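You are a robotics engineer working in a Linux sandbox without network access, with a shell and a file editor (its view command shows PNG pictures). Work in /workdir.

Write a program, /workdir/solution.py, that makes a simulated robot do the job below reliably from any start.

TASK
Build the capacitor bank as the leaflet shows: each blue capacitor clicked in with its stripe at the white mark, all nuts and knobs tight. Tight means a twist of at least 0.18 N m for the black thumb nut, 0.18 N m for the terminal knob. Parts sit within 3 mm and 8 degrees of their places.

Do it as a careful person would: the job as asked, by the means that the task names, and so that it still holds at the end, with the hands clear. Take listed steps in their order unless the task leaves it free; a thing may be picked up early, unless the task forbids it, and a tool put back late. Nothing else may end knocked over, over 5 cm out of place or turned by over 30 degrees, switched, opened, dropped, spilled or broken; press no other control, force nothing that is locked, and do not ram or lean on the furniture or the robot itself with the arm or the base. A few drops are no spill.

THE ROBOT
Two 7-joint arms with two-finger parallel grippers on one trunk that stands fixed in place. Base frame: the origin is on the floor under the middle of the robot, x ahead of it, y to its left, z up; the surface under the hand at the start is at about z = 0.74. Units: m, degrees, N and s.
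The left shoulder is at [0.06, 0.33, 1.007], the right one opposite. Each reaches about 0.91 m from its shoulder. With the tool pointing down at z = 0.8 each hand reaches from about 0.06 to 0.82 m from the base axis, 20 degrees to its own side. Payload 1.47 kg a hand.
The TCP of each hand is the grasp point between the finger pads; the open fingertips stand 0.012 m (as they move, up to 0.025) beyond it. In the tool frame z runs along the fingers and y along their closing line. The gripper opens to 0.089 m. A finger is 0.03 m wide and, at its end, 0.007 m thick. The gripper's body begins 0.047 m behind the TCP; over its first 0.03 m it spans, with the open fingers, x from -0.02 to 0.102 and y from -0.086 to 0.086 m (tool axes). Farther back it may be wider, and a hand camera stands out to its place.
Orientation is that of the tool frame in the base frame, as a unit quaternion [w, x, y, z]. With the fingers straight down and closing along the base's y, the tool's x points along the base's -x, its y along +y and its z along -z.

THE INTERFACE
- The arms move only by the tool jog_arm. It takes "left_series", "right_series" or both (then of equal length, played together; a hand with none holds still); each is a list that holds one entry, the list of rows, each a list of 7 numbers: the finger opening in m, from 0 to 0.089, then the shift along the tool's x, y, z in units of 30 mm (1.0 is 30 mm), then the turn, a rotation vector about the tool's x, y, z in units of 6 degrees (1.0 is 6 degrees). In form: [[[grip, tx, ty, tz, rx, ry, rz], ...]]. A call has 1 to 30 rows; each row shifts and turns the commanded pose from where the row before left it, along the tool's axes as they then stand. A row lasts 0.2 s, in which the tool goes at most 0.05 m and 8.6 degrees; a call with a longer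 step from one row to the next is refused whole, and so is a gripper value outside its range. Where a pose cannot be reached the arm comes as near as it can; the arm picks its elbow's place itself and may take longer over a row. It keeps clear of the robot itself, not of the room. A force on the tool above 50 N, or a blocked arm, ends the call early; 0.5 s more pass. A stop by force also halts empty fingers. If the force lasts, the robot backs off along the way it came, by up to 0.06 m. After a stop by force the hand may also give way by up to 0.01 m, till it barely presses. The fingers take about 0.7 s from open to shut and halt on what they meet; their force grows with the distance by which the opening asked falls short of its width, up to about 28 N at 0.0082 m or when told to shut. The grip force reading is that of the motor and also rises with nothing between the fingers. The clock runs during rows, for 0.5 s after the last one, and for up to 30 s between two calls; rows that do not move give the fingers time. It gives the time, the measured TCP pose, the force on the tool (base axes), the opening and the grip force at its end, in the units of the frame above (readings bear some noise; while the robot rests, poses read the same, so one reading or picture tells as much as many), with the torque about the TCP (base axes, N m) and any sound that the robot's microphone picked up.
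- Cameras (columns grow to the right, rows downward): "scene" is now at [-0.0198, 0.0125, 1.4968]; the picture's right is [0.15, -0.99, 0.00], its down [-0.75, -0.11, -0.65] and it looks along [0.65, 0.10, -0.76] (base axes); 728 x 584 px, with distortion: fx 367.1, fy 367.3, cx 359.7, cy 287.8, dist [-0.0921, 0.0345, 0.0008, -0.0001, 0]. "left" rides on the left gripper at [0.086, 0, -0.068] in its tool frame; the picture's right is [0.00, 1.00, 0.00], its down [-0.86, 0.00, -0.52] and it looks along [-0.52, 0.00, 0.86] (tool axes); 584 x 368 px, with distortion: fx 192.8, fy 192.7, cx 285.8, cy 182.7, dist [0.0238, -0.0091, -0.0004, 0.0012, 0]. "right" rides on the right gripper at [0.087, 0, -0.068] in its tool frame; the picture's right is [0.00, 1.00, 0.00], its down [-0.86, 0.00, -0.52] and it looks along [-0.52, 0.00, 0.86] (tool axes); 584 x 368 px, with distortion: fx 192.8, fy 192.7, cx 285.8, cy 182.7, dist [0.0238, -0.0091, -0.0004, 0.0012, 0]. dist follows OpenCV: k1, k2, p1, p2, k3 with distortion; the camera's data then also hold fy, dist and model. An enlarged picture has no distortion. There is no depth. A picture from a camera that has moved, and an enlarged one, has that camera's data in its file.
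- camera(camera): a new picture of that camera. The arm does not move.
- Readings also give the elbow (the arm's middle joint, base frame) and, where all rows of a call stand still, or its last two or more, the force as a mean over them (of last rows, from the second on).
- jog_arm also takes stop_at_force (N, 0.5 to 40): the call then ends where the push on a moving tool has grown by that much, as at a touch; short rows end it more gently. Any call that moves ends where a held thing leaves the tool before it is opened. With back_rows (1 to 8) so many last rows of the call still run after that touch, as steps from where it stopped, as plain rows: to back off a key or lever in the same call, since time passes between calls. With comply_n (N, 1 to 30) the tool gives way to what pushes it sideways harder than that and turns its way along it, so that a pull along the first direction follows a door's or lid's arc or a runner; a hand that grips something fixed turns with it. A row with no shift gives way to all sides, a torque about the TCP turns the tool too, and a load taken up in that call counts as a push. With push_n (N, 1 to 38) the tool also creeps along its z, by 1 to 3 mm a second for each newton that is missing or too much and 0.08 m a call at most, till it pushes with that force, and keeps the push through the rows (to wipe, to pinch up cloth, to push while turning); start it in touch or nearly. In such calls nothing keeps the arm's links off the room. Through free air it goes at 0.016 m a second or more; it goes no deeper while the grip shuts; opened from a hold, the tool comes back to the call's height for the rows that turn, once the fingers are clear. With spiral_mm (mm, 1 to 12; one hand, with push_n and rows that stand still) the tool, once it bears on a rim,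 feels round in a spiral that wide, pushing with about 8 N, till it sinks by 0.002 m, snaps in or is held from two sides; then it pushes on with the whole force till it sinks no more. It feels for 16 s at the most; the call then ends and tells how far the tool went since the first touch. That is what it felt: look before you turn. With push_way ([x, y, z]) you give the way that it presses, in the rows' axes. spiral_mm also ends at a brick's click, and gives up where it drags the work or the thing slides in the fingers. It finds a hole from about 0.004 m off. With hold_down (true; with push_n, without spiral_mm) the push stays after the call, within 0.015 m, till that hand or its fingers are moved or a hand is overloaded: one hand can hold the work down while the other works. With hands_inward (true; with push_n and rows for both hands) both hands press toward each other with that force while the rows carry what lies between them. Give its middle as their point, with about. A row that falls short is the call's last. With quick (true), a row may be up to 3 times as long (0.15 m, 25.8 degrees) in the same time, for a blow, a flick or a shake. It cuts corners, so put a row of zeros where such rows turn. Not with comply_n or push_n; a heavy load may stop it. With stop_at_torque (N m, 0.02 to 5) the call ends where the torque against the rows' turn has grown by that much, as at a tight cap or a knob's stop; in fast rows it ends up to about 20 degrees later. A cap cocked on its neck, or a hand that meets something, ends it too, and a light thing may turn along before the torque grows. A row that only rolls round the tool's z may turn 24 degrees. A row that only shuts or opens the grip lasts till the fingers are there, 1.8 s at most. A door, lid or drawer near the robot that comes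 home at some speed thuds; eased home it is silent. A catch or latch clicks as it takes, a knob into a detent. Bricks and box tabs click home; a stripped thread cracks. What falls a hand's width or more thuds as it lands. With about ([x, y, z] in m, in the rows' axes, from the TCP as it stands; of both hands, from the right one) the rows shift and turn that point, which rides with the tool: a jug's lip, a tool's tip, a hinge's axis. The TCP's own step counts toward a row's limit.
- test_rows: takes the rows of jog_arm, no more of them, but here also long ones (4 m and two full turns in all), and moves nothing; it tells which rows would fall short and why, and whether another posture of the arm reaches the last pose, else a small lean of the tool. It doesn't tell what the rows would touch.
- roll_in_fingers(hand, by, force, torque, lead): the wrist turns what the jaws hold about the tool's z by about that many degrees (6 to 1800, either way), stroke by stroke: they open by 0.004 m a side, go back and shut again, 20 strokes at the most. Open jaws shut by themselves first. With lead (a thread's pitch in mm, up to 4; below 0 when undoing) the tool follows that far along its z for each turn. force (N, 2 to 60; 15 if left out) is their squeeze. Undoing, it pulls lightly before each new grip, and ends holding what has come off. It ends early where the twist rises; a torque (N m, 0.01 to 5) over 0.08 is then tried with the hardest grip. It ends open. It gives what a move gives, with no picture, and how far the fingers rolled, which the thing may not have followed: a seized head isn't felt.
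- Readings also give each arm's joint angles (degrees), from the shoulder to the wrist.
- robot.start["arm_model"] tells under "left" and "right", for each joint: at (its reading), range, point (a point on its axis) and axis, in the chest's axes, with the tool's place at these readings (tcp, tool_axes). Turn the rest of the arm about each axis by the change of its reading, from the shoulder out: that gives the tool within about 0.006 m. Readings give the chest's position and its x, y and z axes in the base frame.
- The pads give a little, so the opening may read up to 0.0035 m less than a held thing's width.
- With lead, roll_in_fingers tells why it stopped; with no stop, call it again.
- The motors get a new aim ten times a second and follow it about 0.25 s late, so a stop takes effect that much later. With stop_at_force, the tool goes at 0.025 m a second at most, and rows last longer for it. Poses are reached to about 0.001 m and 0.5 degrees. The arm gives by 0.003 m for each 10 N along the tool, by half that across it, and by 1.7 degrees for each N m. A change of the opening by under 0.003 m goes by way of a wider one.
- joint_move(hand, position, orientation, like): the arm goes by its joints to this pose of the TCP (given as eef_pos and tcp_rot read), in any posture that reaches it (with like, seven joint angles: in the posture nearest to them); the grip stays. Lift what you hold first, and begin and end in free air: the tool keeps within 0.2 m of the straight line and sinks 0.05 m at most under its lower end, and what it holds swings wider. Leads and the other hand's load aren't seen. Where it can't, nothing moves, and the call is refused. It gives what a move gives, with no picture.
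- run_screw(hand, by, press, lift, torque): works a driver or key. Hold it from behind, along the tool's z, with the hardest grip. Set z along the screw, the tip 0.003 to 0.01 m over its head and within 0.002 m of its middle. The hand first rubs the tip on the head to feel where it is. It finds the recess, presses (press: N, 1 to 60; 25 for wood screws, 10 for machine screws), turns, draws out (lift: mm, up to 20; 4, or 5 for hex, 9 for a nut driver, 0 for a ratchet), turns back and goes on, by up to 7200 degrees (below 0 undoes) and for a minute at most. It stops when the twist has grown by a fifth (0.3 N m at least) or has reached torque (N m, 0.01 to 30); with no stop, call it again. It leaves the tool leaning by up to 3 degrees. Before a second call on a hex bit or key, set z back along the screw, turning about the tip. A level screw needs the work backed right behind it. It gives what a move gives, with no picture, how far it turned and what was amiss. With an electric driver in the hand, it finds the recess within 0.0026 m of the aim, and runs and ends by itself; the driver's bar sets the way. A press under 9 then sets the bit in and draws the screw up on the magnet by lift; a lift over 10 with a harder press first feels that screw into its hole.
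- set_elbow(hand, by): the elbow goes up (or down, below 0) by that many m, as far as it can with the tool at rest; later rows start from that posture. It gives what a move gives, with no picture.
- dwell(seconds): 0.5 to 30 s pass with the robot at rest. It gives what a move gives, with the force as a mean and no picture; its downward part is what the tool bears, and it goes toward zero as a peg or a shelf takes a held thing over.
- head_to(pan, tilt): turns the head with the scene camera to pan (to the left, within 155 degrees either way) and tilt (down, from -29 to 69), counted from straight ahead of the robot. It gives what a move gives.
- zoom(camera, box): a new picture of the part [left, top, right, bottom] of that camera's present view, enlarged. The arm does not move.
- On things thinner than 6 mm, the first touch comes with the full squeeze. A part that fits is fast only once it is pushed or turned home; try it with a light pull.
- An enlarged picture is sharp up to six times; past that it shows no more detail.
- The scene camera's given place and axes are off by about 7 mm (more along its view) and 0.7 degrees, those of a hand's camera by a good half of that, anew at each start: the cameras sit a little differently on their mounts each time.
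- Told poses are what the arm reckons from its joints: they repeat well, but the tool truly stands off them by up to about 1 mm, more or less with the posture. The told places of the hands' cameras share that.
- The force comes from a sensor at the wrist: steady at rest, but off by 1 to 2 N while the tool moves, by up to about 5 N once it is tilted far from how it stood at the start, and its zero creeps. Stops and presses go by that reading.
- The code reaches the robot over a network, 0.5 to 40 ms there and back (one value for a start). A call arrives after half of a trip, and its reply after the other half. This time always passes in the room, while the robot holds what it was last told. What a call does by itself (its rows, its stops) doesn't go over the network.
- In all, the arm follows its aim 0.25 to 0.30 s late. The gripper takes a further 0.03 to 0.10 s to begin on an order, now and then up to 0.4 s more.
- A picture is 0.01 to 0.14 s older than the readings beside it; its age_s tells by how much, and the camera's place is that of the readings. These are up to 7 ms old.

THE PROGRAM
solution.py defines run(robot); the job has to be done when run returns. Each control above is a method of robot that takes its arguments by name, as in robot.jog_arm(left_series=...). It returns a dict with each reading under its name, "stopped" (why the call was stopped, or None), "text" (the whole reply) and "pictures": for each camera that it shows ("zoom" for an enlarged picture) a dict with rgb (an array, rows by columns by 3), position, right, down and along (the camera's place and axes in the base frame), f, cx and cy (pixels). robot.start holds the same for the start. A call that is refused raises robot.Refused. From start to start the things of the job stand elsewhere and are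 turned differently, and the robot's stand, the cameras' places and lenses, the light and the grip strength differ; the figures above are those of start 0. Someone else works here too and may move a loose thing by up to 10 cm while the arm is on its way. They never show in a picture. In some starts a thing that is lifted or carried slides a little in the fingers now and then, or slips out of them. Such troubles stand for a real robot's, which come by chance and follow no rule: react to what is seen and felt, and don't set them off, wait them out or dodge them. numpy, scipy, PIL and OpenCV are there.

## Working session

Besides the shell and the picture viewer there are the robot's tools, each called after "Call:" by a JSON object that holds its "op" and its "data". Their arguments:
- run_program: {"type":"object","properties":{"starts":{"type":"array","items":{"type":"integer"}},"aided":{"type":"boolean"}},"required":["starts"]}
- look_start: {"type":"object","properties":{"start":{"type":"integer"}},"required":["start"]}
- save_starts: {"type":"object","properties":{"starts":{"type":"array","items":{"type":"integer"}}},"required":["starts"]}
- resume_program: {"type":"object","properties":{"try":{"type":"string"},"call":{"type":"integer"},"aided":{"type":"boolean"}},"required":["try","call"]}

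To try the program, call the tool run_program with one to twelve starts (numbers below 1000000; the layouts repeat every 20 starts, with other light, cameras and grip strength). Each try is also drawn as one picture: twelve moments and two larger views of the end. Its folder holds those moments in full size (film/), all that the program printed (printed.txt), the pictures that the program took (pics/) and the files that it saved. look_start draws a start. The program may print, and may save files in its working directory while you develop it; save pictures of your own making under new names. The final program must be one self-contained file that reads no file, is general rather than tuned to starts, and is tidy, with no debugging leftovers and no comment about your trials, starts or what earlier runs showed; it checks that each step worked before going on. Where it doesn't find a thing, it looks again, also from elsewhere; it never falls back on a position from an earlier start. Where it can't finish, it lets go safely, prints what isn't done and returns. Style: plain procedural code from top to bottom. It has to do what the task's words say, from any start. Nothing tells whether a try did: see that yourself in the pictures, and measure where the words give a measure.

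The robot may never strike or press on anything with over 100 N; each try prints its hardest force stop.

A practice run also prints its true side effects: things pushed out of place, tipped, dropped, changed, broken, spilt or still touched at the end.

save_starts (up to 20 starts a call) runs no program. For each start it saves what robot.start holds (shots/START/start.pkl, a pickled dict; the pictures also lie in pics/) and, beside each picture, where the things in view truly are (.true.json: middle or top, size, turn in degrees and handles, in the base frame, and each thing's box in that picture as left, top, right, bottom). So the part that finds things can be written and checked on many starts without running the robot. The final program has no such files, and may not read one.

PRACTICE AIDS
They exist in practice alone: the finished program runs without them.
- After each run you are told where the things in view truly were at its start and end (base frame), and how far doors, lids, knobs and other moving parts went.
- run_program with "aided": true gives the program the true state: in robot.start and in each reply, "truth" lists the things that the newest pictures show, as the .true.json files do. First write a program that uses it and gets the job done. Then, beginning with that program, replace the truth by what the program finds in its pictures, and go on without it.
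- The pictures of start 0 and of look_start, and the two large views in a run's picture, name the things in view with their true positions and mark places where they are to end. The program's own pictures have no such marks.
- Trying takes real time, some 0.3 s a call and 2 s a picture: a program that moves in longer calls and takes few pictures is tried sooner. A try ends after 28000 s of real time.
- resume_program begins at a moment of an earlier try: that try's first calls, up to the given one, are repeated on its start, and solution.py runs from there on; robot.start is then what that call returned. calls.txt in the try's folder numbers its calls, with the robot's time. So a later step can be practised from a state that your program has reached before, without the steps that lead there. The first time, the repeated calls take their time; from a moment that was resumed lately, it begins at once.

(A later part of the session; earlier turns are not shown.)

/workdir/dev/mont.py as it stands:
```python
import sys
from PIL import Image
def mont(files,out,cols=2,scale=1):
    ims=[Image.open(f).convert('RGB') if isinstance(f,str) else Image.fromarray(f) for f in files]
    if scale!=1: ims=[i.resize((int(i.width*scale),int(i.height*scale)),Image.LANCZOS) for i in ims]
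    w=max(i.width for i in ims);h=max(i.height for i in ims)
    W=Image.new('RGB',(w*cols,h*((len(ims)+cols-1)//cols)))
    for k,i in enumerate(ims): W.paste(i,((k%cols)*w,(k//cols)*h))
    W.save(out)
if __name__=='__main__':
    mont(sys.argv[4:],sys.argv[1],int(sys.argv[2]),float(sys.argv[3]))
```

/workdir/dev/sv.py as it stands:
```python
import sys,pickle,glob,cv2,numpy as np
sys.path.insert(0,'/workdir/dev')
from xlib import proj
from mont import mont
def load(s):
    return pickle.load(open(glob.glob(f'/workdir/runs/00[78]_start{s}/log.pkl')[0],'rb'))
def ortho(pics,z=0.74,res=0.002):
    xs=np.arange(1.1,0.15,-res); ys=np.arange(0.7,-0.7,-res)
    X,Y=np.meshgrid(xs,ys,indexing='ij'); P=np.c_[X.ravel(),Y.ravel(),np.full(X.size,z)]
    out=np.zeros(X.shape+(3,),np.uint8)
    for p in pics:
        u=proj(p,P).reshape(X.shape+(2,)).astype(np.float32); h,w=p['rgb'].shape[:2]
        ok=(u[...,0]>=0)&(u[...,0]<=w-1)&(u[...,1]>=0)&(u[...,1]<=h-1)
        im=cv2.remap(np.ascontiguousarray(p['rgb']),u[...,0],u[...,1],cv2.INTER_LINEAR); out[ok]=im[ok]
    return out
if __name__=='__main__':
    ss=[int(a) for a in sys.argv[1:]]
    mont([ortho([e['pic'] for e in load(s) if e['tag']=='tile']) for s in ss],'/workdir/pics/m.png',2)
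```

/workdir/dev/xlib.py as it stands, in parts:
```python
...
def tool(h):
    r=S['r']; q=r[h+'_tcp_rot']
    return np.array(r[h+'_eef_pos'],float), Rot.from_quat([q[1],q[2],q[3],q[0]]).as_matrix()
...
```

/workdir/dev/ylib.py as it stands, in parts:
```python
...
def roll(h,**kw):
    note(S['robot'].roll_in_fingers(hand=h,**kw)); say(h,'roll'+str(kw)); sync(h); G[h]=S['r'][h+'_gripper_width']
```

```bash
cd /workdir; python3 - <<'E'
import json,numpy as np,sys
sys.path.insert(0,'dev')
from sv import load
for s in range(20):
    L=load(s); T=L[-1]['truth']
    d=lambda p:(round(np.hypot(p[0]-.06,p[1]-.33)*1e3),round(np.hypot(p[0]-.06,p[1]+.33)*1e3))
    out=[]
    for t in T:
        if t['name'] in('link board','snubber capacitor','hold-down strap','sleeved bus bar') or 'leaf' in t['name']:
            out.append(f"{t['name'][:5]} {d(t['centre'])} y{t['yaw']:.0f}")
    print(s,' | '.join(out), 'far', max(min(d(t['centre'])) for t in T if t['name'] in('link capacitor','black thumb nut','terminal knob')))
print([t for t in T if t['name'] not in('link board','snubber capacitor','hold-down strap','sleeved bus bar','link capacitor','black thumb nut','terminal knob')])
print([(e['tag'],{k:np.round(v,3) for k,v in e['pic'].items() if k in('f','cx','cy','along')}) for e in L[:-1]])
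E
grep -n "zoom" dev/e*.py | head
```

```text
0 link  (611, 690) y-99 | hold- (494, 528) y-84 | sleev (431, 874) y-96 | sleev (715, 422) y122 | snubb (753, 564) y96 far 753
1 link  (610, 547) y-96 | hold- (546, 352) y-94 | sleev (353, 629) y-166 | sleev (745, 288) y115 | snubb (775, 446) y-73 far 712
2 link  (719, 636) y-92 | hold- (711, 406) y104 | sleev (458, 705) y140 | sleev (510, 639) y83 | snubb (853, 511) y89 far 695
3 link  (687, 685) y-88 | hold- (557, 577) y-88 | sleev (534, 493) y-80 | sleev (711, 456) y146 | snubb (868, 642) y25 far 733
4 link  (657, 662) y-85 | hold- (449, 613) y92 | sleev (595, 997) y-84 | sleev (871, 659) y-91 | snubb (771, 520) y-73 far 787
5 link  (678, 722) y-90 | hold- (493, 815) y91 | sleev (513, 636) y95 | sleev (702, 580) y12 | snubb (838, 577) y-112 far 818
6 link  (665, 665) y-173 | hold- (497, 534) y-87 | sleev (439, 671) y-138 | sleev (709, 410) y177 | snubb (798, 577) y101 far 823
7 link  (596, 654) y-92 | hold- (409, 572) y-75 | sleev (378, 778) y119 | sleev (774, 362) y65 | snubb (648, 467) y70 far 711
8 link  (691, 665) y-100 | hold- (731, 382) y-91 | sleev (493, 700) y-86 | sleev (525, 530) y-178 | snubb (756, 514) y-54 far 742
9 link  (709, 572) y-96 | hold- (461, 483) y100 | sleev (478, 772) y-128 | sleev (710, 354) y-80 | snubb (806, 433) y-112 far 773
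10 link  (529, 610) y-87 | hold- (385, 481) y-91 | sleev (639, 1010) y-19 | sleev (786, 561) y78 | snubb (690, 338) y151 far 670
11 link  (605, 600) y-93 | hold- (425, 524) y-97 | sleev (449, 682) y63 | sleev (694, 340) y-4 | snubb (730, 488) y164 far 647
12 link  (679, 671) y-93 | hold- (518, 569) y-88 | sleev (559, 757) y80 | sleev (889, 522) y36 | snubb (736, 473) y71 far 811
13 link  (610, 717) y-88 | hold- (441, 581) y-84 | sleev (404, 738) y-93 | sleev (680, 527) y65 | snubb (695, 638) y166 far 743
14 link  (380, 610) y92 | hold- (300, 478) y-88 | sleev (313, 844) y-171 | sleev (501, 321) y-10 | snubb (547, 495) y120 far 659
15 link  (591, 649) y-90 | hold- (506, 461) y-101 | sleev (390, 794) y-103 | sleev (698, 429) y-8 | snubb (670, 518) y-70 far 703
16 link  (772, 706) y109 | hold- (521, 651) y96 | sleev (487, 792) y-168 | sleev (850, 485) y-54 | snubb (909, 681) y-142 far 842
17 link  (645, 623) y-95 | hold- (482, 542) y-87 | sleev (474, 770) y114 | sleev (850, 488) y10 | snubb (773, 533) y-127 far 792
18 link  (639, 688) y-90 | hold- (528, 544) y-84 | sleev (767, 1040) y-110 | sleev (750, 599) y-94 | snubb (703, 437) y84 far 699
19 link  (784, 686) y-94 | hold- (766, 426) y-94 | sleev (589, 527) y-48 | sleev (813, 504) y92 | snubb (933, 619) y-87 far 751
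[]
[('full', {'along': array([ 0.615,  0.001, -0.788]), 'f': np.float64(350.0), 'cx': np.float64(359.7), 'cy': np.float64(287.8)}), ('tile', {'along': array([ 0.615,  0.001, -0.788]), 'f': np.float64(758.5), 'cx': np.float64(707.5), 'cy': np.float64(145.8)}), ('tile', {'along': array([ 0.615,  0.001, -0.788]), 'f': np.float64(974.8), 'cx': np.float64(707.4), 'cy': np.float64(439.0)}), ('tile', {'along': array([ 0.615,  0.001, -0.788]), 'f': np.float64(758.1), 'cx': np.float64(21.1), 'cy': np.float64(145.8)}), ('tile', {'along': array([ 0.615,  0.001, -0.788]), 'f': np.float64(974.5), 'cx': np.float64(21.6), 'cy': np.float64(438.9)})]
dev/e3.py:15:        pic=robot.zoom(camera='scene',box=[int(u[0]-75),int(u[1]-60),int(u[0]+75),int(u[1]+60)])['pictures']['zoom']
dev/e3.py:17:        pic=robot.zoom(camera=h,box=[0,0,584,368])['pictures']['zoom']
dev/e3.py:21:    pic=robot.zoom(camera='scene',box=[int(u[0]-100),int(u[1]-80),int(u[0]+100),int(u[1]+80)])['pictures']['zoom']
dev/e5.py:12:            pic=robot.zoom(camera='scene',box=[int(lo[0]),int(lo[1]),int(hi[0]),int(hi[1])])['pictures']['zoom']
```

```bash
mkdir -p /workdir/dev/src && cd /workdir/dev/src && cat > a_model.py <<'E'
"""Builds the capacitor bank that the leaflet shows.

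Lengths are in mm and angles in degrees. A pose is a 4x4 matrix in the base frame, with z counted
from the bench top. Every thing is a dict with its kind and its pose; a part's origin is in its
underside. The scene camera finds the things, the hand cameras measure them.
"""
import itertools

import cv2
import numpy as np
from numpy.linalg import inv, norm
from scipy.optimize import least_squares
from scipy.spatial.transform import Rotation

BENCH = np.array([0.0, 0.0, 740.0])
SHOULDER = {"left": np.array([60.0, 330.0, 267.0]), "right": np.array([60.0, -330.0, 267.0])}
RANDOM = np.random.default_rng(0)


# ---------------------------------------------------------------- poses

def pose(x=0.0, y=0.0, z=0.0, yaw=0.0):
    c, s = np.cos(np.radians(yaw)), np.sin(np.radians(yaw))
    return np.array([[c, -s, 0, x], [s, c, 0, y], [0, 0, 1, z], [0, 0, 0, 1]])


def frame(axes, origin):
    out = np.eye(4)
    out[:3, :3], out[:3, 3] = axes, origin
    return out


def motion(steps):
    """Poses from steps, each a shift and a rotation vector."""
    steps = np.asarray(steps, float)
    flat = steps.reshape(-1, 6)
    out = np.tile(np.eye(4), (len(flat), 1, 1))
    out[:, :3, :3] = Rotation.from_rotvec(np.radians(flat[:, 3:])).as_matrix()
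    out[:, :3, 3] = flat[:, :3]
    return out.reshape(steps.shape[:-1] + (4, 4))


def step_of(at):
    return np.r_[at[:3, 3], Rotation.from_matrix(at[:3, :3]).as_rotvec(degrees=True)]


def placed(poses, points):
    return np.asarray(points, float) @ np.swapaxes(poses[..., :3, :3], -1, -2) + poses[..., None, :3, 3]


def wrap(angle):
    return (angle + 180) % 360 - 180


def direction(vector):
    return np.degrees(np.arctan2(vector[1], vector[0]))


def lean_of(at):
    """The angle between a part's own z and the vertical."""
    return np.degrees(np.arccos(np.clip(at[2, 2], -1, 1)))


def tool_pose(position, heading, tilt=0.0):
    """Fingers down and the camera's side towards heading; a tilt above 0 lifts the camera."""
    return pose(*position, heading) @ np.diag([1.0, -1, -1, 1]) @ motion([0, 0, 0, 0, tilt, 0])


def heading_of(tool):
    return direction(tool[:2, 1]) + 90


# ---------------------------------------------------------------- the parts' shapes

COLOURS = ["blue", "red", "copper", "yellow", "black", "white", "green"]
CUPS = [(x, y) for y in (58, -4) for x in (-52, 0, 52)]


def block(x0, x1, y0, y1, z0, z1, colour):
    (x0, x1), (y0, y1) = sorted((x0, x1)), sorted((y0, y1))
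    return np.array([[x0, y0], [x1, y0], [x1, y1], [x0, y1]], float), z0, z1, colour


def rod(x, y, radius, z0, z1, colour):
    angles = np.arange(16) * np.pi / 8
    return np.c_[x + radius * np.cos(angles), y + radius * np.sin(angles)], z0, z1, colour


def bar_solids(colour):
    return [block(-11, 34, -10, 10, 0, 4, "copper"), block(34, 70, -10.5, 10.5, 0, 4.2, colour),
            block(65.5, 70, -10.5, 10.5, 4.2, 22, colour), block(66, 69.5, -10, 10, 22, 34, "copper")]


def knob_solids(colour):
    return [rod(0, 0, 7, 0, 9, "yellow"), rod(0, 0, 13, 9, 22.8, colour)]


def board_solids():
    solids = [block(-116, 116, -96, 96, 0, 3, "white"), block(-110, 110, -90, 90, 3, 14, "green")]
    for x, y in CUPS:
        solids += [rod(x, y, 21, 14, 24, "black"), block(x - 8, x + 8, y - 26, y - 21, 14, 24, "white")]
    for side, colour in ((-1, "red"), (1, "blue")):
        solids += [rod(92 * side, 27, 6, 14, 64, "copper"), rod(92 * side, 27, 3, 64, 82.5, "white"),
                   block(55 * side, 103 * side, -79, -55, 14, 34, colour),
                   block(31 * side, 55 * side, -78, -56, 14, 34, "copper"),
                   rod(43 * side, -67, 3, 34, 48.2, "white")]
    return solids


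SOLIDS = {
    "board": board_solids(),
    "leaflet": [block(-210, 210, 12 * k - 96, 96 - 12 * k, 33 * k, 33 * k + 33, "white") for k in range(8)],
    "strap": [block(-106, 106, -20, 20, 0, 10, "yellow")],
    "snubber": [block(-23, 23, -13, 13, 0, 34, "yellow"), block(-53, -23, -9, 9, 23, 24, "white"),
                block(23, 53, -9, 9, 23, 24, "white")],
    "capacitor": [rod(0, 0, 17.4, 0, 50, "blue"), rod(0, 0, 9.5, 49, 50.1, "white"),
                  block(-6.5, 6.5, -17.5, -9.5, 2, 50.1, "white")],
    "red bar": bar_solids("red"),
    "blue bar": bar_solids("blue"),
    "red knob": knob_solids("red"),
    "blue knob": knob_solids("blue"),
    "nut": [rod(0, 0, 6.8, 0, 5, "yellow"), rod(0, 0, 13, 5, 16, "black")],
}
MAIN_COLOUR = {"board": "green", "leaflet": "white", "strap": "yellow", "snubber": "yellow",
               "capacitor": "blue", "red bar": "red", "blue bar": "blue", "red knob": "red",
               "blue knob": "blue", "nut": "black"}


def corners(solid):
    outline, z0, z1, _ = solid
    return np.vstack([np.c_[outline, np.full(len(outline), z)] for z in (z0, z1)])


def within(outline, points):
    sides = np.roll(outline, -1, 0) - outline
    offsets = points[:, None, :2] - outline
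    return (sides[:, 0] * offsets[..., 1] >= sides[:, 1] * offsets[..., 0]).all(1)


def spread(low, high, pitch):
    count = max(1, round((high - low) / pitch))
    return low + (np.arange(count) + 0.5) * (high - low) / count, (high - low) / count


def skin(solids, pitch):
    """Samples of the outer surface, as rows of point, normal, area and colour."""
    out = []
    for solid in solids:
        outline, z0, z1, colour = solid
        (xs, dx), (ys, dy) = (spread(outline[:, k].min(), outline[:, k].max(), pitch) for k in (0, 1))
        grid = np.array(list(itertools.product(xs, ys)))
        rows = [[x, y, z, 0, 0, up, dx * dy] for x, y in grid[within(outline, grid)] for z, up in ((z0, -1), (z1, 1))]
        zs, dz = spread(z0, z1, pitch)
        for start, end in zip(outline, np.roll(outline, -1, 0)):
            along = (end - start) / norm(end - start)
            lengths, dl = spread(0, norm(end - start), pitch)
            rows += [[*(start + t * along), z, along[1], -along[0], 0, dl * dz] for t in lengths for z in zs]
        rows = np.c_[rows, np.full(len(rows), COLOURS.index(colour))]
        for other in solids:
            probe = rows[:, :3] + 0.05 * rows[:, 3:6]
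            rows = rows[~(within(other[0], probe) & (probe[:, 2] > other[1]) & (probe[:, 2] < other[2]))]
        out.append(rows)
    return np.vstack(out)


CORNERS = {kind: np.vstack([corners(solid) for solid in solids]) for kind, solids in SOLIDS.items()}
MIDDLE = {kind: (points.min(0) + points.max(0)) / 2 for kind, points in CORNERS.items()}
SIZE = {kind: norm(points - MIDDLE[kind], axis=1).max() for kind, points in CORNERS.items()}
SKIN = {kind: skin(SOLIDS[kind][:4] if kind == "leaflet" else SOLIDS[kind], 2.5 + SIZE[kind] / 14) for kind in SOLIDS}


def middle_of(thing):
    return placed(thing["pose"], [MIDDLE[thing["kind"]]])[0]


# An edge sample is a point, its outward normal, the colour weights that are higher inside than
# outside, and where it shows: on the side far from the camera, the near side, or on any.
FAR, NEAR, ANY = -1, 1, 0
BLUER, REDDER, WARMER = (0, -1, 1), (1, -1, 0), (1, 0, -1)
LIGHTER, DARKER, HOLLOW = (1, 0, 0), (0, -1, 0), (-0.5, -0.3, -0.3)


def ring(x, y, z, radius, weights, shows, count):
    angles = (np.arange(count) + 0.5) * 2 * np.pi / count
    return [[x + radius * c, y + radius * s, z, c, s, 0, *weights, shows] for c, s in zip(np.cos(angles), np.sin(angles))]


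def border(x0, x1, y0, y1, z, weights, shows, count, skip=None):
    """A rectangle's sides, without the one whose outward normal has the x given as skip."""
    (x0, x1), rows = sorted((x0, x1)), []
    for t in np.linspace(0.15, 0.85, count):
        x, y = x0 + t * (x1 - x0), y0 + t * (y1 - y0)
        rows += [[x, y0, z, 0, -1], [x, y1, z, 0, 1], [x0, y, z, -1, 0], [x1, y, z, 1, 0]]
    return [[*row, 0, *weights, shows] for row in rows if row[3] != skip]


def board_edges():
    rows = []
    for x, y in CUPS:
        for pad in (y - 6, y + 6):
            rows += border(x - 4.56, x + 4.56, pad - 2.07, pad + 2.07, 14.2, LIGHTER, ANY, 2)
        wall = ring(x, y, 14, 20.85, DARKER, NEAR, 24) + ring(x, y, 23.6, 20.85, DARKER, FAR, 24)
        rows += [row for row in wall if row[4] > -0.8]
        rows += border(x - 8.05, x + 8.05, y - 26.05, y - 21, 23, LIGHTER, FAR, 3)
    for side, weights in ((-1, REDDER), (1, BLUER)):
        rows += border(55 * side, 103 * side, -79.05, -54.95, 32.86, weights, FAR, 8, -side)
        rows += border(55 * side, 102 * side, -79.05, -54.95, 14.9, weights, NEAR, 8, -side)
        rows += border(31 * side, 55 * side, -78.04, -55.96, 32.7, WARMER, FAR, 5, side)
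        rows += ring(104 * side, -33, 14.84, 2.85, LIGHTER, ANY, 10) + ring(104 * side, 84, 14.84, 2.85, LIGHTER, ANY, 10)
    return rows


def bar_edges(weights):
    return (border(-11, 34, -9.9, 9.9, 3.9, WARMER, FAR, 12, 1) + ring(0, 0, 4, 3.7, (-1, 0, 0), ANY, 20)
            + ring(22, 0, 4, 3.1, (-1, 0, 0), ANY, 20) + border(34, 70, -10.5, 10.5, 4.1, weights, FAR, 8, 1)
            + border(34, 70, -10.5, 10.5, 0.5, weights, NEAR, 8, -1) + border(66, 69.5, -9.8, 9.8, 33.7, WARMER, FAR, 4))


def knob_edges(weights, low, high, top):
    return (ring(0, 0, high, 13.1, weights, FAR, 40) + ring(0, 0, low, 13.1, weights, NEAR, 40)
            + ring(0, 0, top, 3.28, HOLLOW, ANY, 32))


EDGES = {kind: np.array(rows, float) for kind, rows in {
    "board": board_edges(),
    "strap": border(-106, 106, -20, 20, 9.7, WARMER, FAR, 20) + border(-106, 106, -20, 20, 0.3, WARMER, NEAR, 20)
    + ring(-92, 0, 10, 3.6, HOLLOW, ANY, 20) + ring(92, 0, 10, 3.6, HOLLOW, ANY, 20),
    "snubber": border(-23, 23, -13, 13, 31.4, WARMER, FAR, 10) + border(-23, 23, -13, 13, 1.4, WARMER, NEAR, 10)
    + sum((border(23 * side, 52.8 * side, -8.85, 8.85, 24, LIGHTER, FAR, 8, -side)
           + ring(43 * side, 0, 24, 3.8, HOLLOW, ANY, 20) for side in (-1, 1)), []),
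    "capacitor": ring(0, 0, 49.2, 17.4, BLUER, FAR, 48) + ring(0, 0, 1.6, 17.4, BLUER, NEAR, 48)
    + ring(0, 0, 50, 9.47, (0, 1, -1), ANY, 40),
    "red bar": bar_edges(REDDER),
    "blue bar": bar_edges(BLUER),
    "red knob": knob_edges(REDDER, 9.6, 21.6, 22.8),
    "blue knob": knob_edges(BLUER, 9.6, 21.6, 22.8),
    "nut": knob_edges(DARKER, 5.5, 14.1, 16),
}.items()}


def tip_reach(width):
    """How far the fingertips stand beyond the TCP at this opening."""
    return np.sqrt(55 ** 2 - (width / 2 - 9) ** 2) - 30


def hand_solids(width):
    """The fingers with their links, the gripper's body, the camera and the wrist, in the tool frame."""
    tip, pad = tip_reach(width), width / 2
    solids = [block(-22, 102, -86, 86, -80, -47, "black"), block(66, 114, -47, 47, -100, -56, "black"),
              rod(0, 0, 55, -300, -80, "black")]
    for side in (-1, 1):
        for thickness, low, high in ((7, 0, 11), (13, 11, 30), (20, 30, 44), (31, 44, 57), (43, 57, 72)):
            solids.append(block(-15, 15, side * pad, side * (pad + thickness), tip - high, tip - low, "black"))
    return solids
E
cat > b_see.py <<'E'


# ---------------------------------------------------------------- pictures

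def new_view(rgb, camera, focal, centre, cover=()):
    """A picture with its colour maps; cover lists the point sets whose hulls hide the bench."""
    smooth = cv2.GaussianBlur(rgb.astype(np.float32), (0, 0), 0.7)
    view = {"rgb": smooth, "pose": camera, "f": focal, "centre": np.array(centre, float)}
    view["open"] = 1 - painted(view, cover, 1.5)
    red, green, blue = cv2.split(smooth + 8)
    r, b, light = np.log(red / green), np.log(blue / green), np.maximum(np.maximum(red, green), blue)
    grey = ramp(r, -0.36, -0.24) * ramp(r, 0.2, 0.1) * ramp(b, -0.24, -0.14) * ramp(b, 0.3, 0.2)
    ground = ramp(r, -0.3, -0.42) * ramp(b, 0.2, 0.1) * ramp(light, 45, 70)
    shares = {
        "blue": ramp(b, 0.15, 0.3),
        "red": ramp(r, 0.35, 0.6) * ramp(b, -0.4, -0.25),
        "copper": ramp(r, -0.05, 0.1) * ramp(b, -0.1, -0.25),
        "yellow": ramp(r, -0.35, -0.2) * ramp(r, 0.35, 0.2) * ramp(b, -0.14, -0.24),
        "black": np.maximum(grey * ramp(light, 170, 130), ramp(light, 60, 42) * ramp(abs(b), 0.3, 0.2) * ramp(r, 0.3, 0.15)),
        "white": grey * ramp(light, 70, 110),
        "green": ground * ramp(b, -0.24, -0.34),
    }
    view["colours"] = np.array([shares[colour] for colour in COLOURS]) * view["open"]
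    view["mat"] = (ground - shares["green"]) * view["open"]
    return view


def ramp(values, zero, one):
    return np.clip((values - zero) / (one - zero), 0, 1)


def project(view, points):
    local = placed(inv(view["pose"]), points)
    depth = np.maximum(local[..., 2], 1)
    return view["f"] * local[..., :2] / depth[..., None] + view["centre"], depth


def in_picture(view, pixels, margin=0):
    height, width = view["rgb"].shape[:2]
    return ((pixels >= margin) & (pixels <= (width - 1 - margin, height - 1 - margin))).all(-1)


def sample(image, pixels):
    pixels = pixels.astype(np.float32)
    return cv2.remap(image, pixels[..., 0], pixels[..., 1], cv2.INTER_LINEAR, borderMode=cv2.BORDER_REPLICATE)


def point_at(view, pixel, height):
    ray = view["pose"][:3, :3] @ np.r_[(np.asarray(pixel) - view["centre"]) / view["f"], 1]
    return view["pose"][:3, 3] + ray * (height - view["pose"][2, 3]) / min(ray[2], -0.05)


def painted(view, hulls, margin):
    """A mask of the pixels that these point sets, grown by the margin, cover."""
    mask = np.zeros(view["rgb"].shape[:2], np.uint8)
    for points in hulls:
        pixels, depth = project(view, points)
        if depth.min() > 8:
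            hull = cv2.convexHull(pixels.round().astype(np.int32))
            cv2.fillConvexPoly(mask, hull, 1)
            cv2.polylines(mask, [hull], True, 1, 1 + round(2 * margin * view["f"] / depth.mean()))
    return mask.astype(np.float32)


def hulls_of(things, colours=COLOURS):
    return [placed(thing["pose"], corners(solid)) for thing in things for solid in SOLIDS[thing["kind"]] if solid[3] in colours]


GRID_LOW, GRID_SHAPE = np.array([-100, -1100]), (2200, 1400)


def height_map(things, margin=0):
    """The top of these things over each square mm of the bench."""
    heights = np.zeros(GRID_SHAPE, np.int16)
    for points in sorted(hulls_of(things), key=lambda points: points[:, 2].max()):
        hull = cv2.convexHull((points[:, :2] - GRID_LOW).round().astype(np.int32))
        cv2.fillConvexPoly(heights, hull, round(points[:, 2].max()))
        if margin:
            cv2.polylines(heights, [hull], True, round(points[:, 2].max()), 2 * margin)
    return heights


def height_at(heights, points):
    cells = np.clip((points[..., :2] - GRID_LOW).round().astype(int), 0, np.array(GRID_SHAPE[::-1]) - 1)
    return heights[cells[..., 1], cells[..., 0]]


def in_sight(view, points, heights):
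    """Which points are in the picture with nothing before them. Low things like the cups don't count."""
    pixels, _ = project(view, points)
    rays = view["pose"][:3, 3] - points
    path = points[:, None] + (rays / norm(rays, axis=1)[:, None])[:, None] * np.arange(3, 90, 2)[:, None]
    blocked = (height_at(heights, path) > np.maximum(path[..., 2], 25)).any(1)
    return in_picture(view, pixels, 4) & ~blocked & (sample(view["open"], pixels[None])[0] > 0.9)


# ---------------------------------------------------------------- finding things by their colours

ALIKE = {"copper": ("copper", "yellow"), "yellow": ("copper", "yellow"), "black": ("black", "white"), "white": ("black", "white")}


def evidence(view, kind, others):
    """For each colour of this kind, a map that is 1 where it shows and no other thing explains it, -1 on bare ground."""
    maps = np.zeros_like(view["colours"])
    ground = view["mat"] + (kind != "board") * view["colours"][COLOURS.index("green")]
    for k in np.unique(SKIN[kind][:, 7].astype(int)):
        explained = painted(view, hulls_of(others, ALIKE.get(COLOURS[k], COLOURS[k:k + 1])), 1.5)
        maps[k] = view["colours"][k] * view.get("new", np.ones(len(COLOURS)))[k] * (1 - explained) - ground
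    return maps


def agreement(kind, poses, views, maps):
    """For each pose, the evidence in the pixels that the part would cover, and their number."""
    points, normals, areas, colours = np.split(SKIN[kind], (3, 6, 7), 1)
    total, covered = np.zeros(len(poses)), np.zeros(len(poses)) + 1e-6
    for view, layers in zip(views, maps):
        seen = inv(view["pose"]) @ poses
        local = placed(seen, points)
        depth = np.maximum(local[..., 2], 10)
        facing = np.maximum(-(normals @ np.swapaxes(seen[:, :3, :3], 1, 2) * local).sum(2), 0)
        pixels = view["f"] * local[..., :2] / depth[..., None] + view["centre"]
        weights = areas[:, 0] * facing / depth ** 3 * in_picture(view, pixels)
        cells = np.clip(pixels + 0.5, 0, np.array(layers.shape[:0:-1]) - 1).astype(int)
        total += (weights * layers[colours[:, 0].astype(int), cells[..., 1], cells[..., 0]]).sum(1)
        covered += weights.sum(1)
    return total, covered


def search_pose(kind, seeds, views, maps, scatter, on_bench=True, rounds=14):
    """The pose near the seeds that best fits the colours, with its share of agreeing pixels.

    The scatter of the trial shifts and turns, in base axes, shrinks from round to round.
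    """
    best = np.array(seeds)
    for k in range(rounds):
        steps = RANDOM.normal(size=(len(best), 240 // len(best) + 8, 6)) * scatter * 0.06 ** (k / (rounds - 1))
        steps[:, 0] = 0
        middles = placed(best, [MIDDLE[kind]])
        trials = motion(steps) @ best[:, None]
        trials[..., :3, 3] += middles + steps[..., :3] - placed(trials, [MIDDLE[kind]])[..., 0, :]
        lowest = placed(trials, CORNERS[kind])[..., 2].min(-1)
        trials[..., 2, 3] -= lowest if on_bench else np.minimum(lowest, 0)
        total, covered = (a.reshape(steps.shape[:2]) for a in agreement(kind, trials.reshape(-1, 4, 4), views, maps))
        order = np.argsort(-total.max(1))[:max(1, int(len(best) * 0.75))]
        picks = order, total.argmax(1)[order]
        best, share = trials[picks], total[picks] / covered[picks]
    return best[0], share[0]


def seeds_at(kind, point, upright=True):
    """Poses of a part about this point: upright ones, or ones on each of its sides."""
    turns = [(0, 0)] if upright else [(0, 0), (180, 0), (90, 0), (-90, 0), (0, 90), (0, -90)]
    yaws = range(0, 360, 30 if upright else 60)
    return [pose(*point, yaw) @ motion([0, 0, 0, *turn, 0]) @ pose(*-MIDDLE[kind]) for turn in turns for yaw in yaws]


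def blobs(view, kind, maps, height):
    """Places at this height behind patches of the kind's main colour, those of the most fitting size first."""
    mask = (maps[COLOURS.index(MAIN_COLOUR[kind])] > 0.5).astype(np.uint8)
    _, labels, stats, centres = cv2.connectedComponentsWithStats(cv2.morphologyEx(mask, cv2.MORPH_OPEN, np.ones((2, 2))))
    expected = SKIN[kind][SKIN[kind][:, 7] == COLOURS.index(MAIN_COLOUR[kind]), 6].sum() / 4
    found = []
    for area, centre in zip(stats[1:, 4], centres[1:]):
        point = point_at(view, centre, height)
        ratio = area * (project(view, [point])[1][0] / view["f"]) ** 2 / expected
        if ratio > 0.12:
            found.append((abs(np.log(ratio)), point))
    return [point for _, point in sorted(found, key=lambda entry: entry[0])]


# ---------------------------------------------------------------- measuring things by their edges

def find_edges(view, edges, at, window):
    """For edge samples, the strongest fitting step of colour within the window across each."""
    points, outward = placed(at, edges[:, :3]), edges[:, 3:6] @ at[:3, :3].T
    pixels, depth = project(view, points)
    along = project(view, points + 0.1 * np.cross(at[:3, 2], outward))[0] - pixels
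    along /= norm(along, axis=1)[:, None] + 1e-9
    across = along[:, ::-1] * (1, -1)
    across *= np.sign(((project(view, points + 0.1 * outward)[0] - pixels) * across).sum(1))[:, None]
    reach = np.maximum(window * view["f"] / depth, 2)
    pitch = np.maximum(reach / 16, 0.35)
    offsets = np.arange(-20, 21) * pitch[:, None]
    line = pixels[:, None] + offsets[..., None] * across[:, None]
    profile = sum(sample(view["rgb"], line + k * along[:, None]) for k in (-1.5, 0, 1.5)) / 3
    profile = (profile * edges[:, None, 6:9]).sum(2)
    slope, offsets = profile[:, :-4] - profile[:, 4:], offsets[:, 2:-2]
    peak = (slope * np.exp(-0.5 * (offsets / reach[:, None]) ** 2))[:, 1:-1].argmax(1) + 1
    rows = np.arange(len(edges))
    before, top, after = (slope[rows, peak + k] for k in (-1, 0, 1))
    offset = offsets[rows, peak] + pitch * np.clip(0.5 * (before - after) / np.minimum(before - 2 * top + after, -1e-6), -0.5, 0.5)
    found = (top > 6) & (top >= before) & (top >= after)
    return edges[found, :3], (pixels + offset[:, None] * across)[found], across[found]


def fit_edges(kind, start, views, heights, doubt, axes=np.eye(3), windows=(3, 2, 1, 0.6, 0.5)):
    """Refines a pose, whose shifts and turns in these axes are in doubt by that much.

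    Returns the pose, the share of visible edge samples that fit it, and the doubt that remains.
    """
    pivot, change, at = frame(axes, start[:3, 3]), np.zeros(6), start
    for window in windows:
        matches, expected = [], 0
        for view in views:
            points, outward = placed(at, EDGES[kind][:, :3]), EDGES[kind][:, 3:6] @ at[:3, :3].T
            facing = ((view["pose"][:3, 3] - points) * outward).sum(1) * EDGES[kind][:, 9] >= 0
            edges = EDGES[kind][facing & in_sight(view, points, heights)]
            expected += len(edges)
            if len(edges):
                matches.append((view, *find_edges(view, edges, at, window)))
        for _ in range(3):
            normal, slope, fitting = np.diag(1 / np.square(doubt)), -change / np.square(doubt), 0
            for view, points, targets, across in matches:
                world = placed(at, points)
                pixels, depth = project(view, world)
                inward = -((pixels - view["centre"]) * across).sum(1) / view["f"]
                pull = np.c_[across, inward] @ view["pose"][:3, :3].T @ axes * (view["f"] / depth)[:, None]
                jacobian = np.c_[pull, np.radians(np.cross((world - at[:3, 3]) @ axes, pull))]
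                misses = ((targets - pixels) * across).sum(1)
                noise = np.maximum(0.3 * window * view["f"] / depth, 0.45)
                weights = 0.25 / (noise ** 2 + misses ** 2)
                normal += jacobian.T @ (jacobian * weights[:, None])
                slope += jacobian.T @ (misses * weights)
                fitting += (abs(misses) < 2 * noise).sum()
            change = change + np.linalg.solve(normal, slope)
            at = pivot @ motion(change) @ inv(pivot) @ start
    return at, fitting / max(expected, 20), np.sqrt(np.diag(inv(normal)))


def top_of_capacitor(view, at, radii):
    """The colours on circles about a capacitor's top, by radius and by degree from its x."""
    angles = np.radians(np.arange(360))
    points = np.stack([np.outer(radii, np.cos(angles)), np.outer(radii, np.sin(angles)), np.full((len(radii), 360), 50)], -1)
    return sample(view["rgb"], project(view, placed(at, points))[0])


def turned_to_stripe(view, at):
    """The capacitor's pose turned so that its white sector is at -y, and how clearly that shows."""
    colours = top_of_capacitor(view, at, np.arange(11, 16)).mean(0) + 8
    whiteness = np.log(colours[:, 0] / colours[:, 2])
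    sector = np.convolve(np.tile(whiteness, 3), np.ones(45) / 45, "same")[360:720]
    peak = sector.argmax()
    return at @ pose(yaw=peak + 90), sector[peak] - np.roll(sector, -peak)[50:310].max()


def turned_to_cross(view, at):
    """The capacitor's pose turned by the least angle that lays its axes on the cross in its top."""
    shade = top_of_capacitor(view, at, np.arange(2.5, 6.1, 0.5)).sum(2)
    arms = (shade / shade.mean(1)[:, None]).mean(0).reshape(4, 90).mean(0)
    return at @ pose(yaw=(np.convolve(np.tile(arms, 3), np.hanning(13), "same")[90:180].argmin() + 45) % 90 - 45)
E
cat > ../off.py <<'E'
import sys,pickle,glob,cv2,numpy as np,time,types
sys.path.insert(0,'/workdir/dev')
from mont import mont
np.set_printoptions(precision=2,suppress=True,linewidth=200)
src=''.join(open(f).read() for f in sorted(glob.glob('/workdir/dev/src/*.py')))
open('/workdir/dev/main.py','w').write(src)
import main as M
from main import *
def cam_of(pic): return frame(np.column_stack([pic['right'],pic['down'],pic['along']]),np.array(pic['position'])*1e3-BENCH)
def view_of(pic,cover=()): return new_view(pic['rgb'],cam_of(pic),pic['f'],(pic['cx'],pic['cy']),cover)
PAL=np.array([(0,0,255),(255,0,0),(255,140,0),(255,255,0),(120,0,160),(255,255,255),(0,160,0)],float)
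def classes(v):
    return np.clip(np.einsum('khw,kc->hwc',v['colours'],PAL)+v['mat'][...,None]*np.array([0,90,90]),0,255).astype(np.uint8)
def draw(v,things,im=None,col=(255,0,255)):
    im=np.clip(v['rgb'],0,255).astype(np.uint8).copy() if im is None else im
    for h in hulls_of(things):
        p,d=project(v,h)
        if d.min()>8: cv2.polylines(im,[cv2.convexHull((p*16).round().astype(np.int32))],True,col,1,cv2.LINE_AA,4)
    return im
def draw_edges(v,kind,at,im=None,heights=None):
    im=np.clip(v['rgb'],0,255).astype(np.uint8).copy() if im is None else im
    E=EDGES[kind]; P=placed(at,E[:,:3]); O=E[:,3:6]@at[:3,:3].T
    ok=(((v['pose'][:3,3]-P)*O).sum(1)*E[:,9]>=0)&in_sight(v,P,height_map([]) if heights is None else heights)
    for u in project(v,P[ok])[0]: cv2.circle(im,(int(u[0]*16),int(u[1]*16)),20,(255,0,255),-1,cv2.LINE_AA,4)
    if ok.any():
        p,t,a=find_edges(v,E[ok],at,0.5); u,d=project(v,placed(at,p))
        for q,m,z in zip(u,((t-u)*a).sum(1),d):
            if abs(m)<2*max(.15*v['f']/z,.45): cv2.circle(im,(int(q[0]*16),int(q[1]*16)),20,(0,255,0),-1,cv2.LINE_AA,4)
    return im
def show(T): return f"({T[0,3]:.1f},{T[1,3]:.1f},{T[2,3]:.1f}) yaw {direction(T[:2,0]):.1f} lean {lean_of(T):.1f}"
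def log(r): return pickle.load(open(glob.glob(f'/workdir/runs/{r}/log.pkl')[0],'rb'))
E
cd .. && cat > t1.py <<'E'
from off import *
print({k:len(v) for k,v in SKIN.items()},{k:len(v) for k,v in EDGES.items()})
ims=[]
for r,i in [('007_start2',2),('008_start14',3),('008_start16',4),('004_start10',0),('004_start10',69),('017_start1',12),('014_start10',4),('012_start10',0)]:
    v=view_of(log(r)[i]['pic']); ims+= [v['rgb'].astype(np.uint8)[-372:],classes(v)[-372:]] if r[:3] not in('007','008') else [cv2.resize(x,(584,466))[:372] for x in (v['rgb'].astype(np.uint8),classes(v))]
mont(ims,'../pics/a.png',4,0.75)
E
time python3 t1.py
```

```text
{'board': 928, 'leaflet': 860, 'strap': 218, 'snubber': 248, 'capacitor': 261, 'red bar': 176, 'blue bar': 176, 'red knob': 173, 'blue knob': 173, 'nut': 141} {'board': 574, 'strap': 200, 'snubber': 168, 'capacitor': 136, 'red bar': 140, 'blue bar': 140, 'red knob': 112, 'blue knob': 112, 'nut': 112}
real	0m1.510s
user	0m1.465s
sys	0m0.176s
```

View /workdir/pics/a.png

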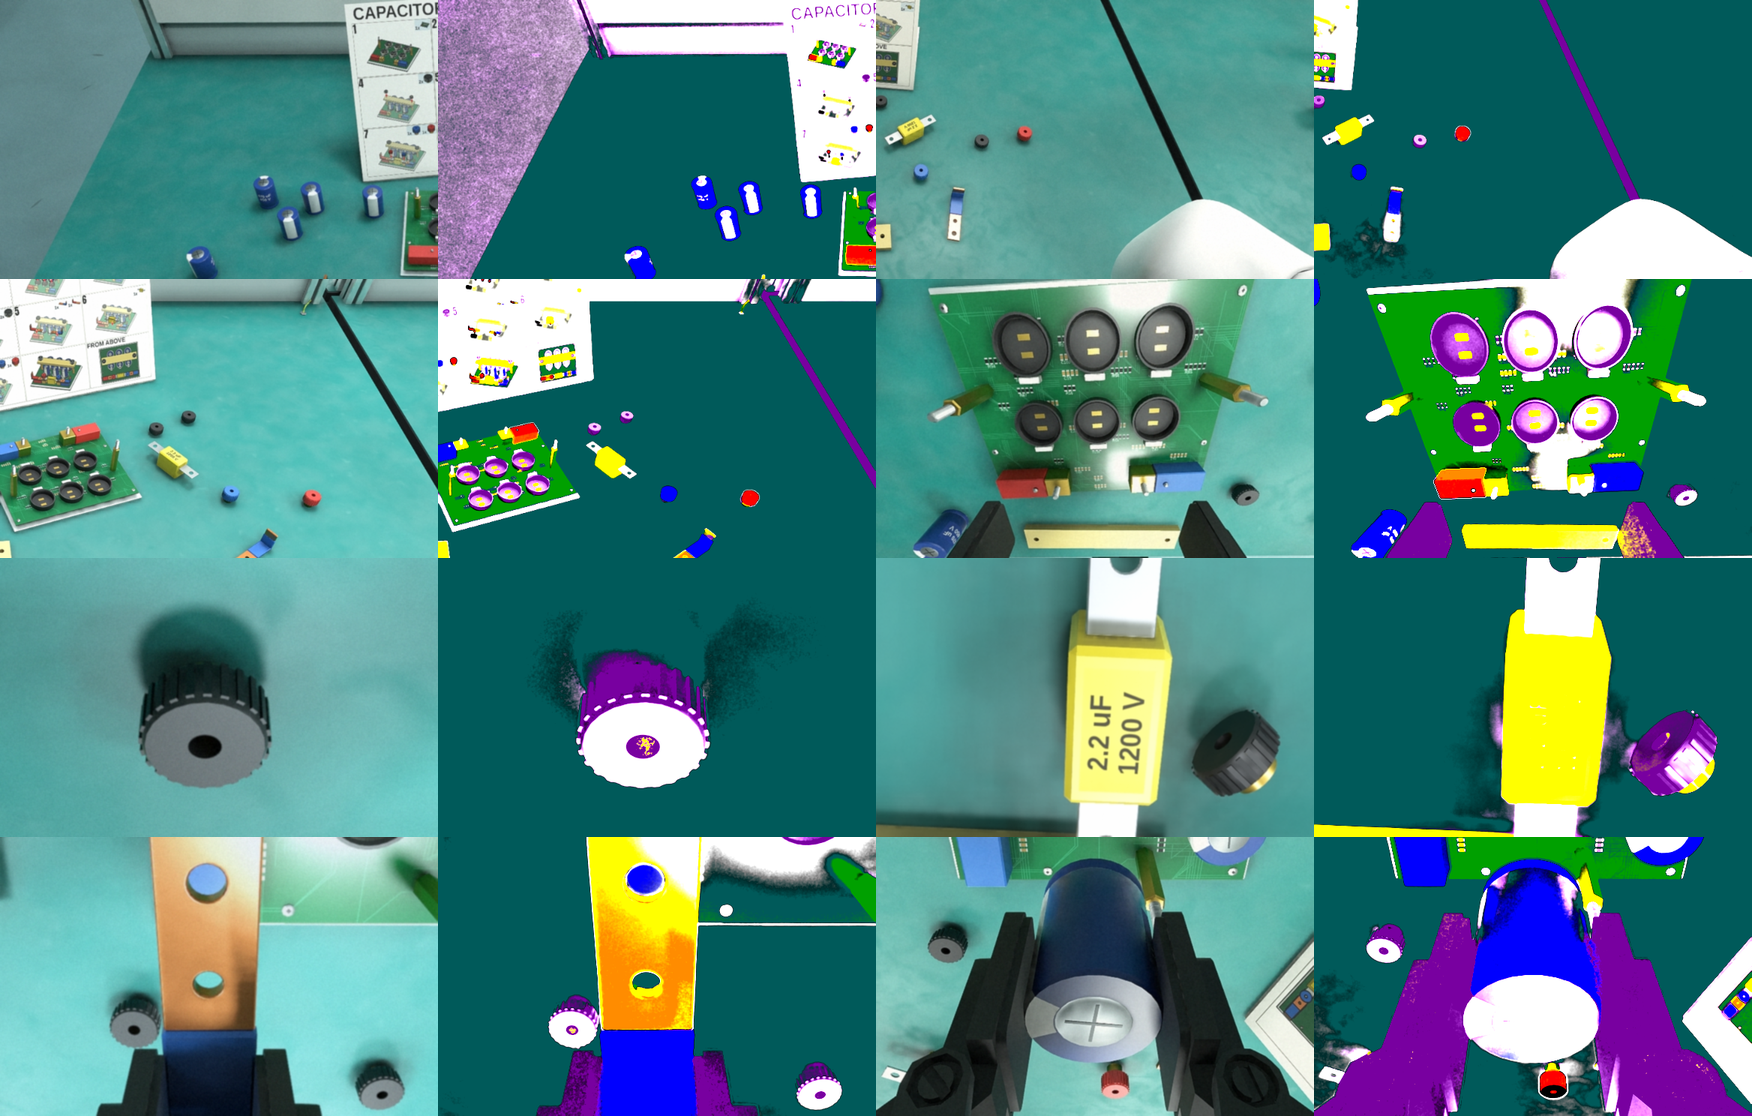

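```bash
cd /workdir/dev/src && python3 - <<'E'
s=open('b_see.py').read()
old=s[s.index('def evidence('):s.index('def agreement(')]
new='''def evidence(view, kind, others):
    """For each colour of this kind, a map that is 1 where it shows and no other thing explains it, -1 on bare ground."""
    maps = np.zeros_like(view["colours"])
    ground = view["mat"] + (kind != "board") * view["colours"][COLOURS.index("green")]
    printed = painted(view, hulls_of([thing for thing in others if thing["kind"] == "leaflet"]), 4)
    glare = 0.35 * view["colours"][COLOURS.index("white")] * (1 - painted(view, hulls_of(others), 1.5))
    for k in np.unique(SKIN[kind][:, 7].astype(int)):
        explained = np.maximum(printed, painted(view, hulls_of(others, ALIKE.get(COLOURS[k], COLOURS[k:k + 1])), 1.5))
        maps[k] = np.maximum(view["colours"][k] * (1 - explained), glare) - ground
    return maps


'''
s=s.replace(old,new)
s+='''

# ---------------------------------------------------------------- what stands on the bench

STOCK = {"strap": 1, "snubber": 1, "capacitor": 6, "red bar": 1, "blue bar": 1, "red knob": 1, "blue knob": 1, "nut": 2}
THINGS = []
MIRAGES = []
WORLD = {}


def things_but(*left_out):
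    return [thing for thing in THINGS if not any(thing is other for other in left_out)]


def loose(kind=None):
    return [thing for thing in THINGS if thing["kind"] in STOCK and "seat" not in thing and kind in (None, thing["kind"])]


def forget(thing):
    THINGS[:] = things_but(thing)


def missing(kind):
    return STOCK[kind] - sum(thing["kind"] == kind for thing in THINGS)


def room_to_edge(point):
    return cv2.pointPolygonTest(WORLD["outline"], (float(point[0]), float(point[1])), True)


def find_bench(view):
    """Notes the outline of the mat, the board and the leaflet. Tells whether the board was there."""
    red, green, _ = cv2.split(view["rgb"] + 8)
    mask = cv2.morphologyEx(((view["mat"] > 0.5) & (red < 0.64 * green)).astype(np.uint8), cv2.MORPH_OPEN, np.ones((5, 5)))
    contours, _ = cv2.findContours(mask, cv2.RETR_EXTERNAL, cv2.CHAIN_APPROX_SIMPLE)
    if not contours:
        return False
    hull = cv2.convexHull(max(contours, key=cv2.contourArea))[:, 0]
    WORLD["outline"] = np.array([point_at(view, pixel, 0)[:2] for pixel in hull], np.float32)
    maps = evidence(view, "board", [])
    fits = [search_pose("board", seeds_at("board", point), [view], [maps], (15, 15, 0, 0, 0, 12))
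            for point in blobs(view, "board", maps, 14)[:2] if room_to_edge(point) > 0]
    at, share = max(fits, key=lambda fit: fit[1], default=(None, 0))
    if share < 0.5:
        return False
    WORLD["board"] = {"kind": "board", "pose": at}
    seeds = [pose(at[0, 3] + 300, at[1, 3] + y, 0, yaw) for y in range(-240, 241, 80) for yaw in (-105, -75)]
    maps = evidence(view, "leaflet", [WORLD["board"]])
    at, share = search_pose("leaflet", seeds, [view], [maps], (30, 30, 0, 0, 0, 8), rounds=24)
    THINGS[:] = [WORLD["board"]] + [{"kind": "leaflet", "pose": at}] * bool(share > 0.5)
    return True


def recheck(view, within_reach=np.inf):
    """Follows the loose parts that this view shows. Forgets those that are gone, and tells whether any is."""
    heights, count = height_map([thing for thing in THINGS if thing["kind"] == "leaflet"]), len(THINGS)
    for thing in loose():
        kind, at = thing["kind"], thing["pose"]
        if (norm(middle_of(thing)[:2] - view["pose"][:2, 3]) > within_reach or not on_mat(thing)
                or in_sight(view, placed(at, CORNERS[kind]), heights).mean() < 0.9):
            continue
        others = things_but(thing)
        found, share = search_pose(kind, [at], [view], [evidence(view, kind, others)], (3, 3, 0, 0, 0, 4), rounds=8)
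        hidden = sample(painted(view, hulls_of(others), 0), project(view, placed(at, SKIN[kind][None, :, :3]))[0]).mean()
        if share < 0.45 - hidden:
            forget(thing)
        elif share > 0.45:
            thing["pose"] = found
    return len(THINGS) < count


def on_mat(thing):
    return placed(thing["pose"], CORNERS[thing["kind"]])[:, 2].min() < 1.5


def discover(view):
    """Adds the parts that are missing from THINGS and that this view shows, at rough poses."""
    for upright, least in ((True, 0.7), (True, 0.5), (False, 0.4)):
        for kind in STOCK:
            while missing(kind) > 0:
                maps = evidence(view, kind, THINGS)
                points = [point for point in blobs(view, kind, maps, MIDDLE[kind][2]) if room_to_edge(point) > 0
                          and not any(kind == other and norm(point[:2] - place[:2]) < 30 for other, place in MIRAGES)]
                scatter = (10, 10, 0, 0, 0, 15) if upright else (10, 10, 0, 15, 15, 15)
                fits = [search_pose(kind, seeds_at(kind, point, upright), [view], [maps], scatter)
                        for point in points[:missing(kind) + 2 if STOCK[kind] < 3 else 2]]
                at, share = max(fits, key=lambda fit: fit[1], default=(None, 0))
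                if share < least:
                    break
                THINGS.append({"kind": kind, "pose": at})


def mosaic(tiles):
    """One picture from enlarged parts of the same view, with its focal length and centre."""
    focal = min(tile["f"] for tile in tiles)
    spans = np.array([[(np.array(corner) - (tile["cx"], tile["cy"])) / tile["f"] * focal
                       for corner in ((0, 0), tile["rgb"].shape[1::-1])] for tile in tiles])
    centre = -spans[:, 0].min(0)
    size = (spans[:, 1].max(0) + centre).astype(int)
    rgb = np.zeros((size[1], size[0], 3), np.uint8)
    for tile, span in zip(tiles, spans):
        warp = np.c_[np.eye(2) * focal / tile["f"], span[0] + centre]
        cv2.warpAffine(np.ascontiguousarray(tile["rgb"]), warp, tuple(size), rgb, borderMode=cv2.BORDER_TRANSPARENT)
    return rgb, focal, centre
'''
open('b_see.py','w').write(s)
E
cd .. && cat > t2.py <<'E'
from off import *
from sv import load
NAME={'link board':['board'],'hold-down strap':['strap'],'sleeved bus bar':['red bar','blue bar'],'snubber capacitor':['snubber'],'link capacitor':['capacitor'],'black thumb nut':['nut'],'terminal knob':['red knob','blue knob']}
ims=[]
for s in map(int,sys.argv[1:]):
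    L=load(s); tiles=[e['pic'] for e in L if e['tag']=='tile']; t0=time.time()
    rgb,f,c=mosaic(tiles); v=new_view(rgb,cam_of(tiles[0]),f,c); THINGS.clear()
    ok=find_bench(v); discover(v); recheck(v); recheck(v); discover(v)
    T=L[-1]['truth']; b=[t for t in T if t['name']=='link board'][0]; off=np.array(b['centre'][:2])*1e3-WORLD['board']['pose'][:2,3]
    out=[]
    for t in T:
        c=[(norm(middle_of(x)[:2]+off-np.array(t['centre'][:2])*1e3),x) for x in THINGS if x['kind'] in NAME[t['name']]]
        d,x=min(c,key=lambda e:e[0],default=(999,None)); dy=wrap(direction(x['pose'][:2,0])-t['yaw']) if x else 0
        k=x['kind'] if x else t['name']
        if k in('strap','snubber'): dy=(dy+90)%180-90
        if k=='nut' or 'knob' in k: dy=0
        if d>8 or abs(dy)>(25 if k=='capacitor' else 6) or lean_of(x['pose'])>5: out.append(f"{k} {d:.0f}mm {dy:.0f}deg")
    print(s,ok,f"{time.time()-t0:.1f}s off {off}",{k:missing(k) for k in STOCK if missing(k)},out)
    im=draw(v,THINGS); cv2.polylines(im,[project(v,np.c_[WORLD['outline'],np.zeros(len(WORLD['outline']))])[0].astype(np.int32)],True,(255,255,0))
    ims.append(im[100:800,100:1350])
mont(ims[:6],'../pics/a.png',2,0.7)
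E
python3 t2.py 0 4 9 14 16 19 1 2 3 5 6 7 8 10 11 12 13 15 17 18
```

```text
0 True 4.8s off [ 5.5071 17.837 ] {} ['red bar 8mm -1deg', 'blue bar 9mm 1deg', 'capacitor 8mm -9deg', 'capacitor 13mm 8deg', 'capacitor 8mm -11deg', 'nut 671mm 0deg', 'nut 533mm 0deg', 'blue knob 8mm 0deg']
4 True 4.6s off [ 1.0095 -2.0706] {} ['nut 583mm 0deg', 'nut 752mm 0deg']
9 True 4.3s off [ 7.7837 -2.5206] {} ['nut 1011mm 0deg', 'nut 1156mm 0deg']Traceback (most recent call last):
  File "/workdir/dev/t2.py", line 12, in <module>
    c=[(norm(middle_of(x)[:2]+off-np.array(t['centre'][:2])*1e3),x) for x in THINGS if x['kind'] in NAME[t['name']]]
                                                                                                    ~~~~^^^^^^^^^^^
KeyError: 'bay fan'
```

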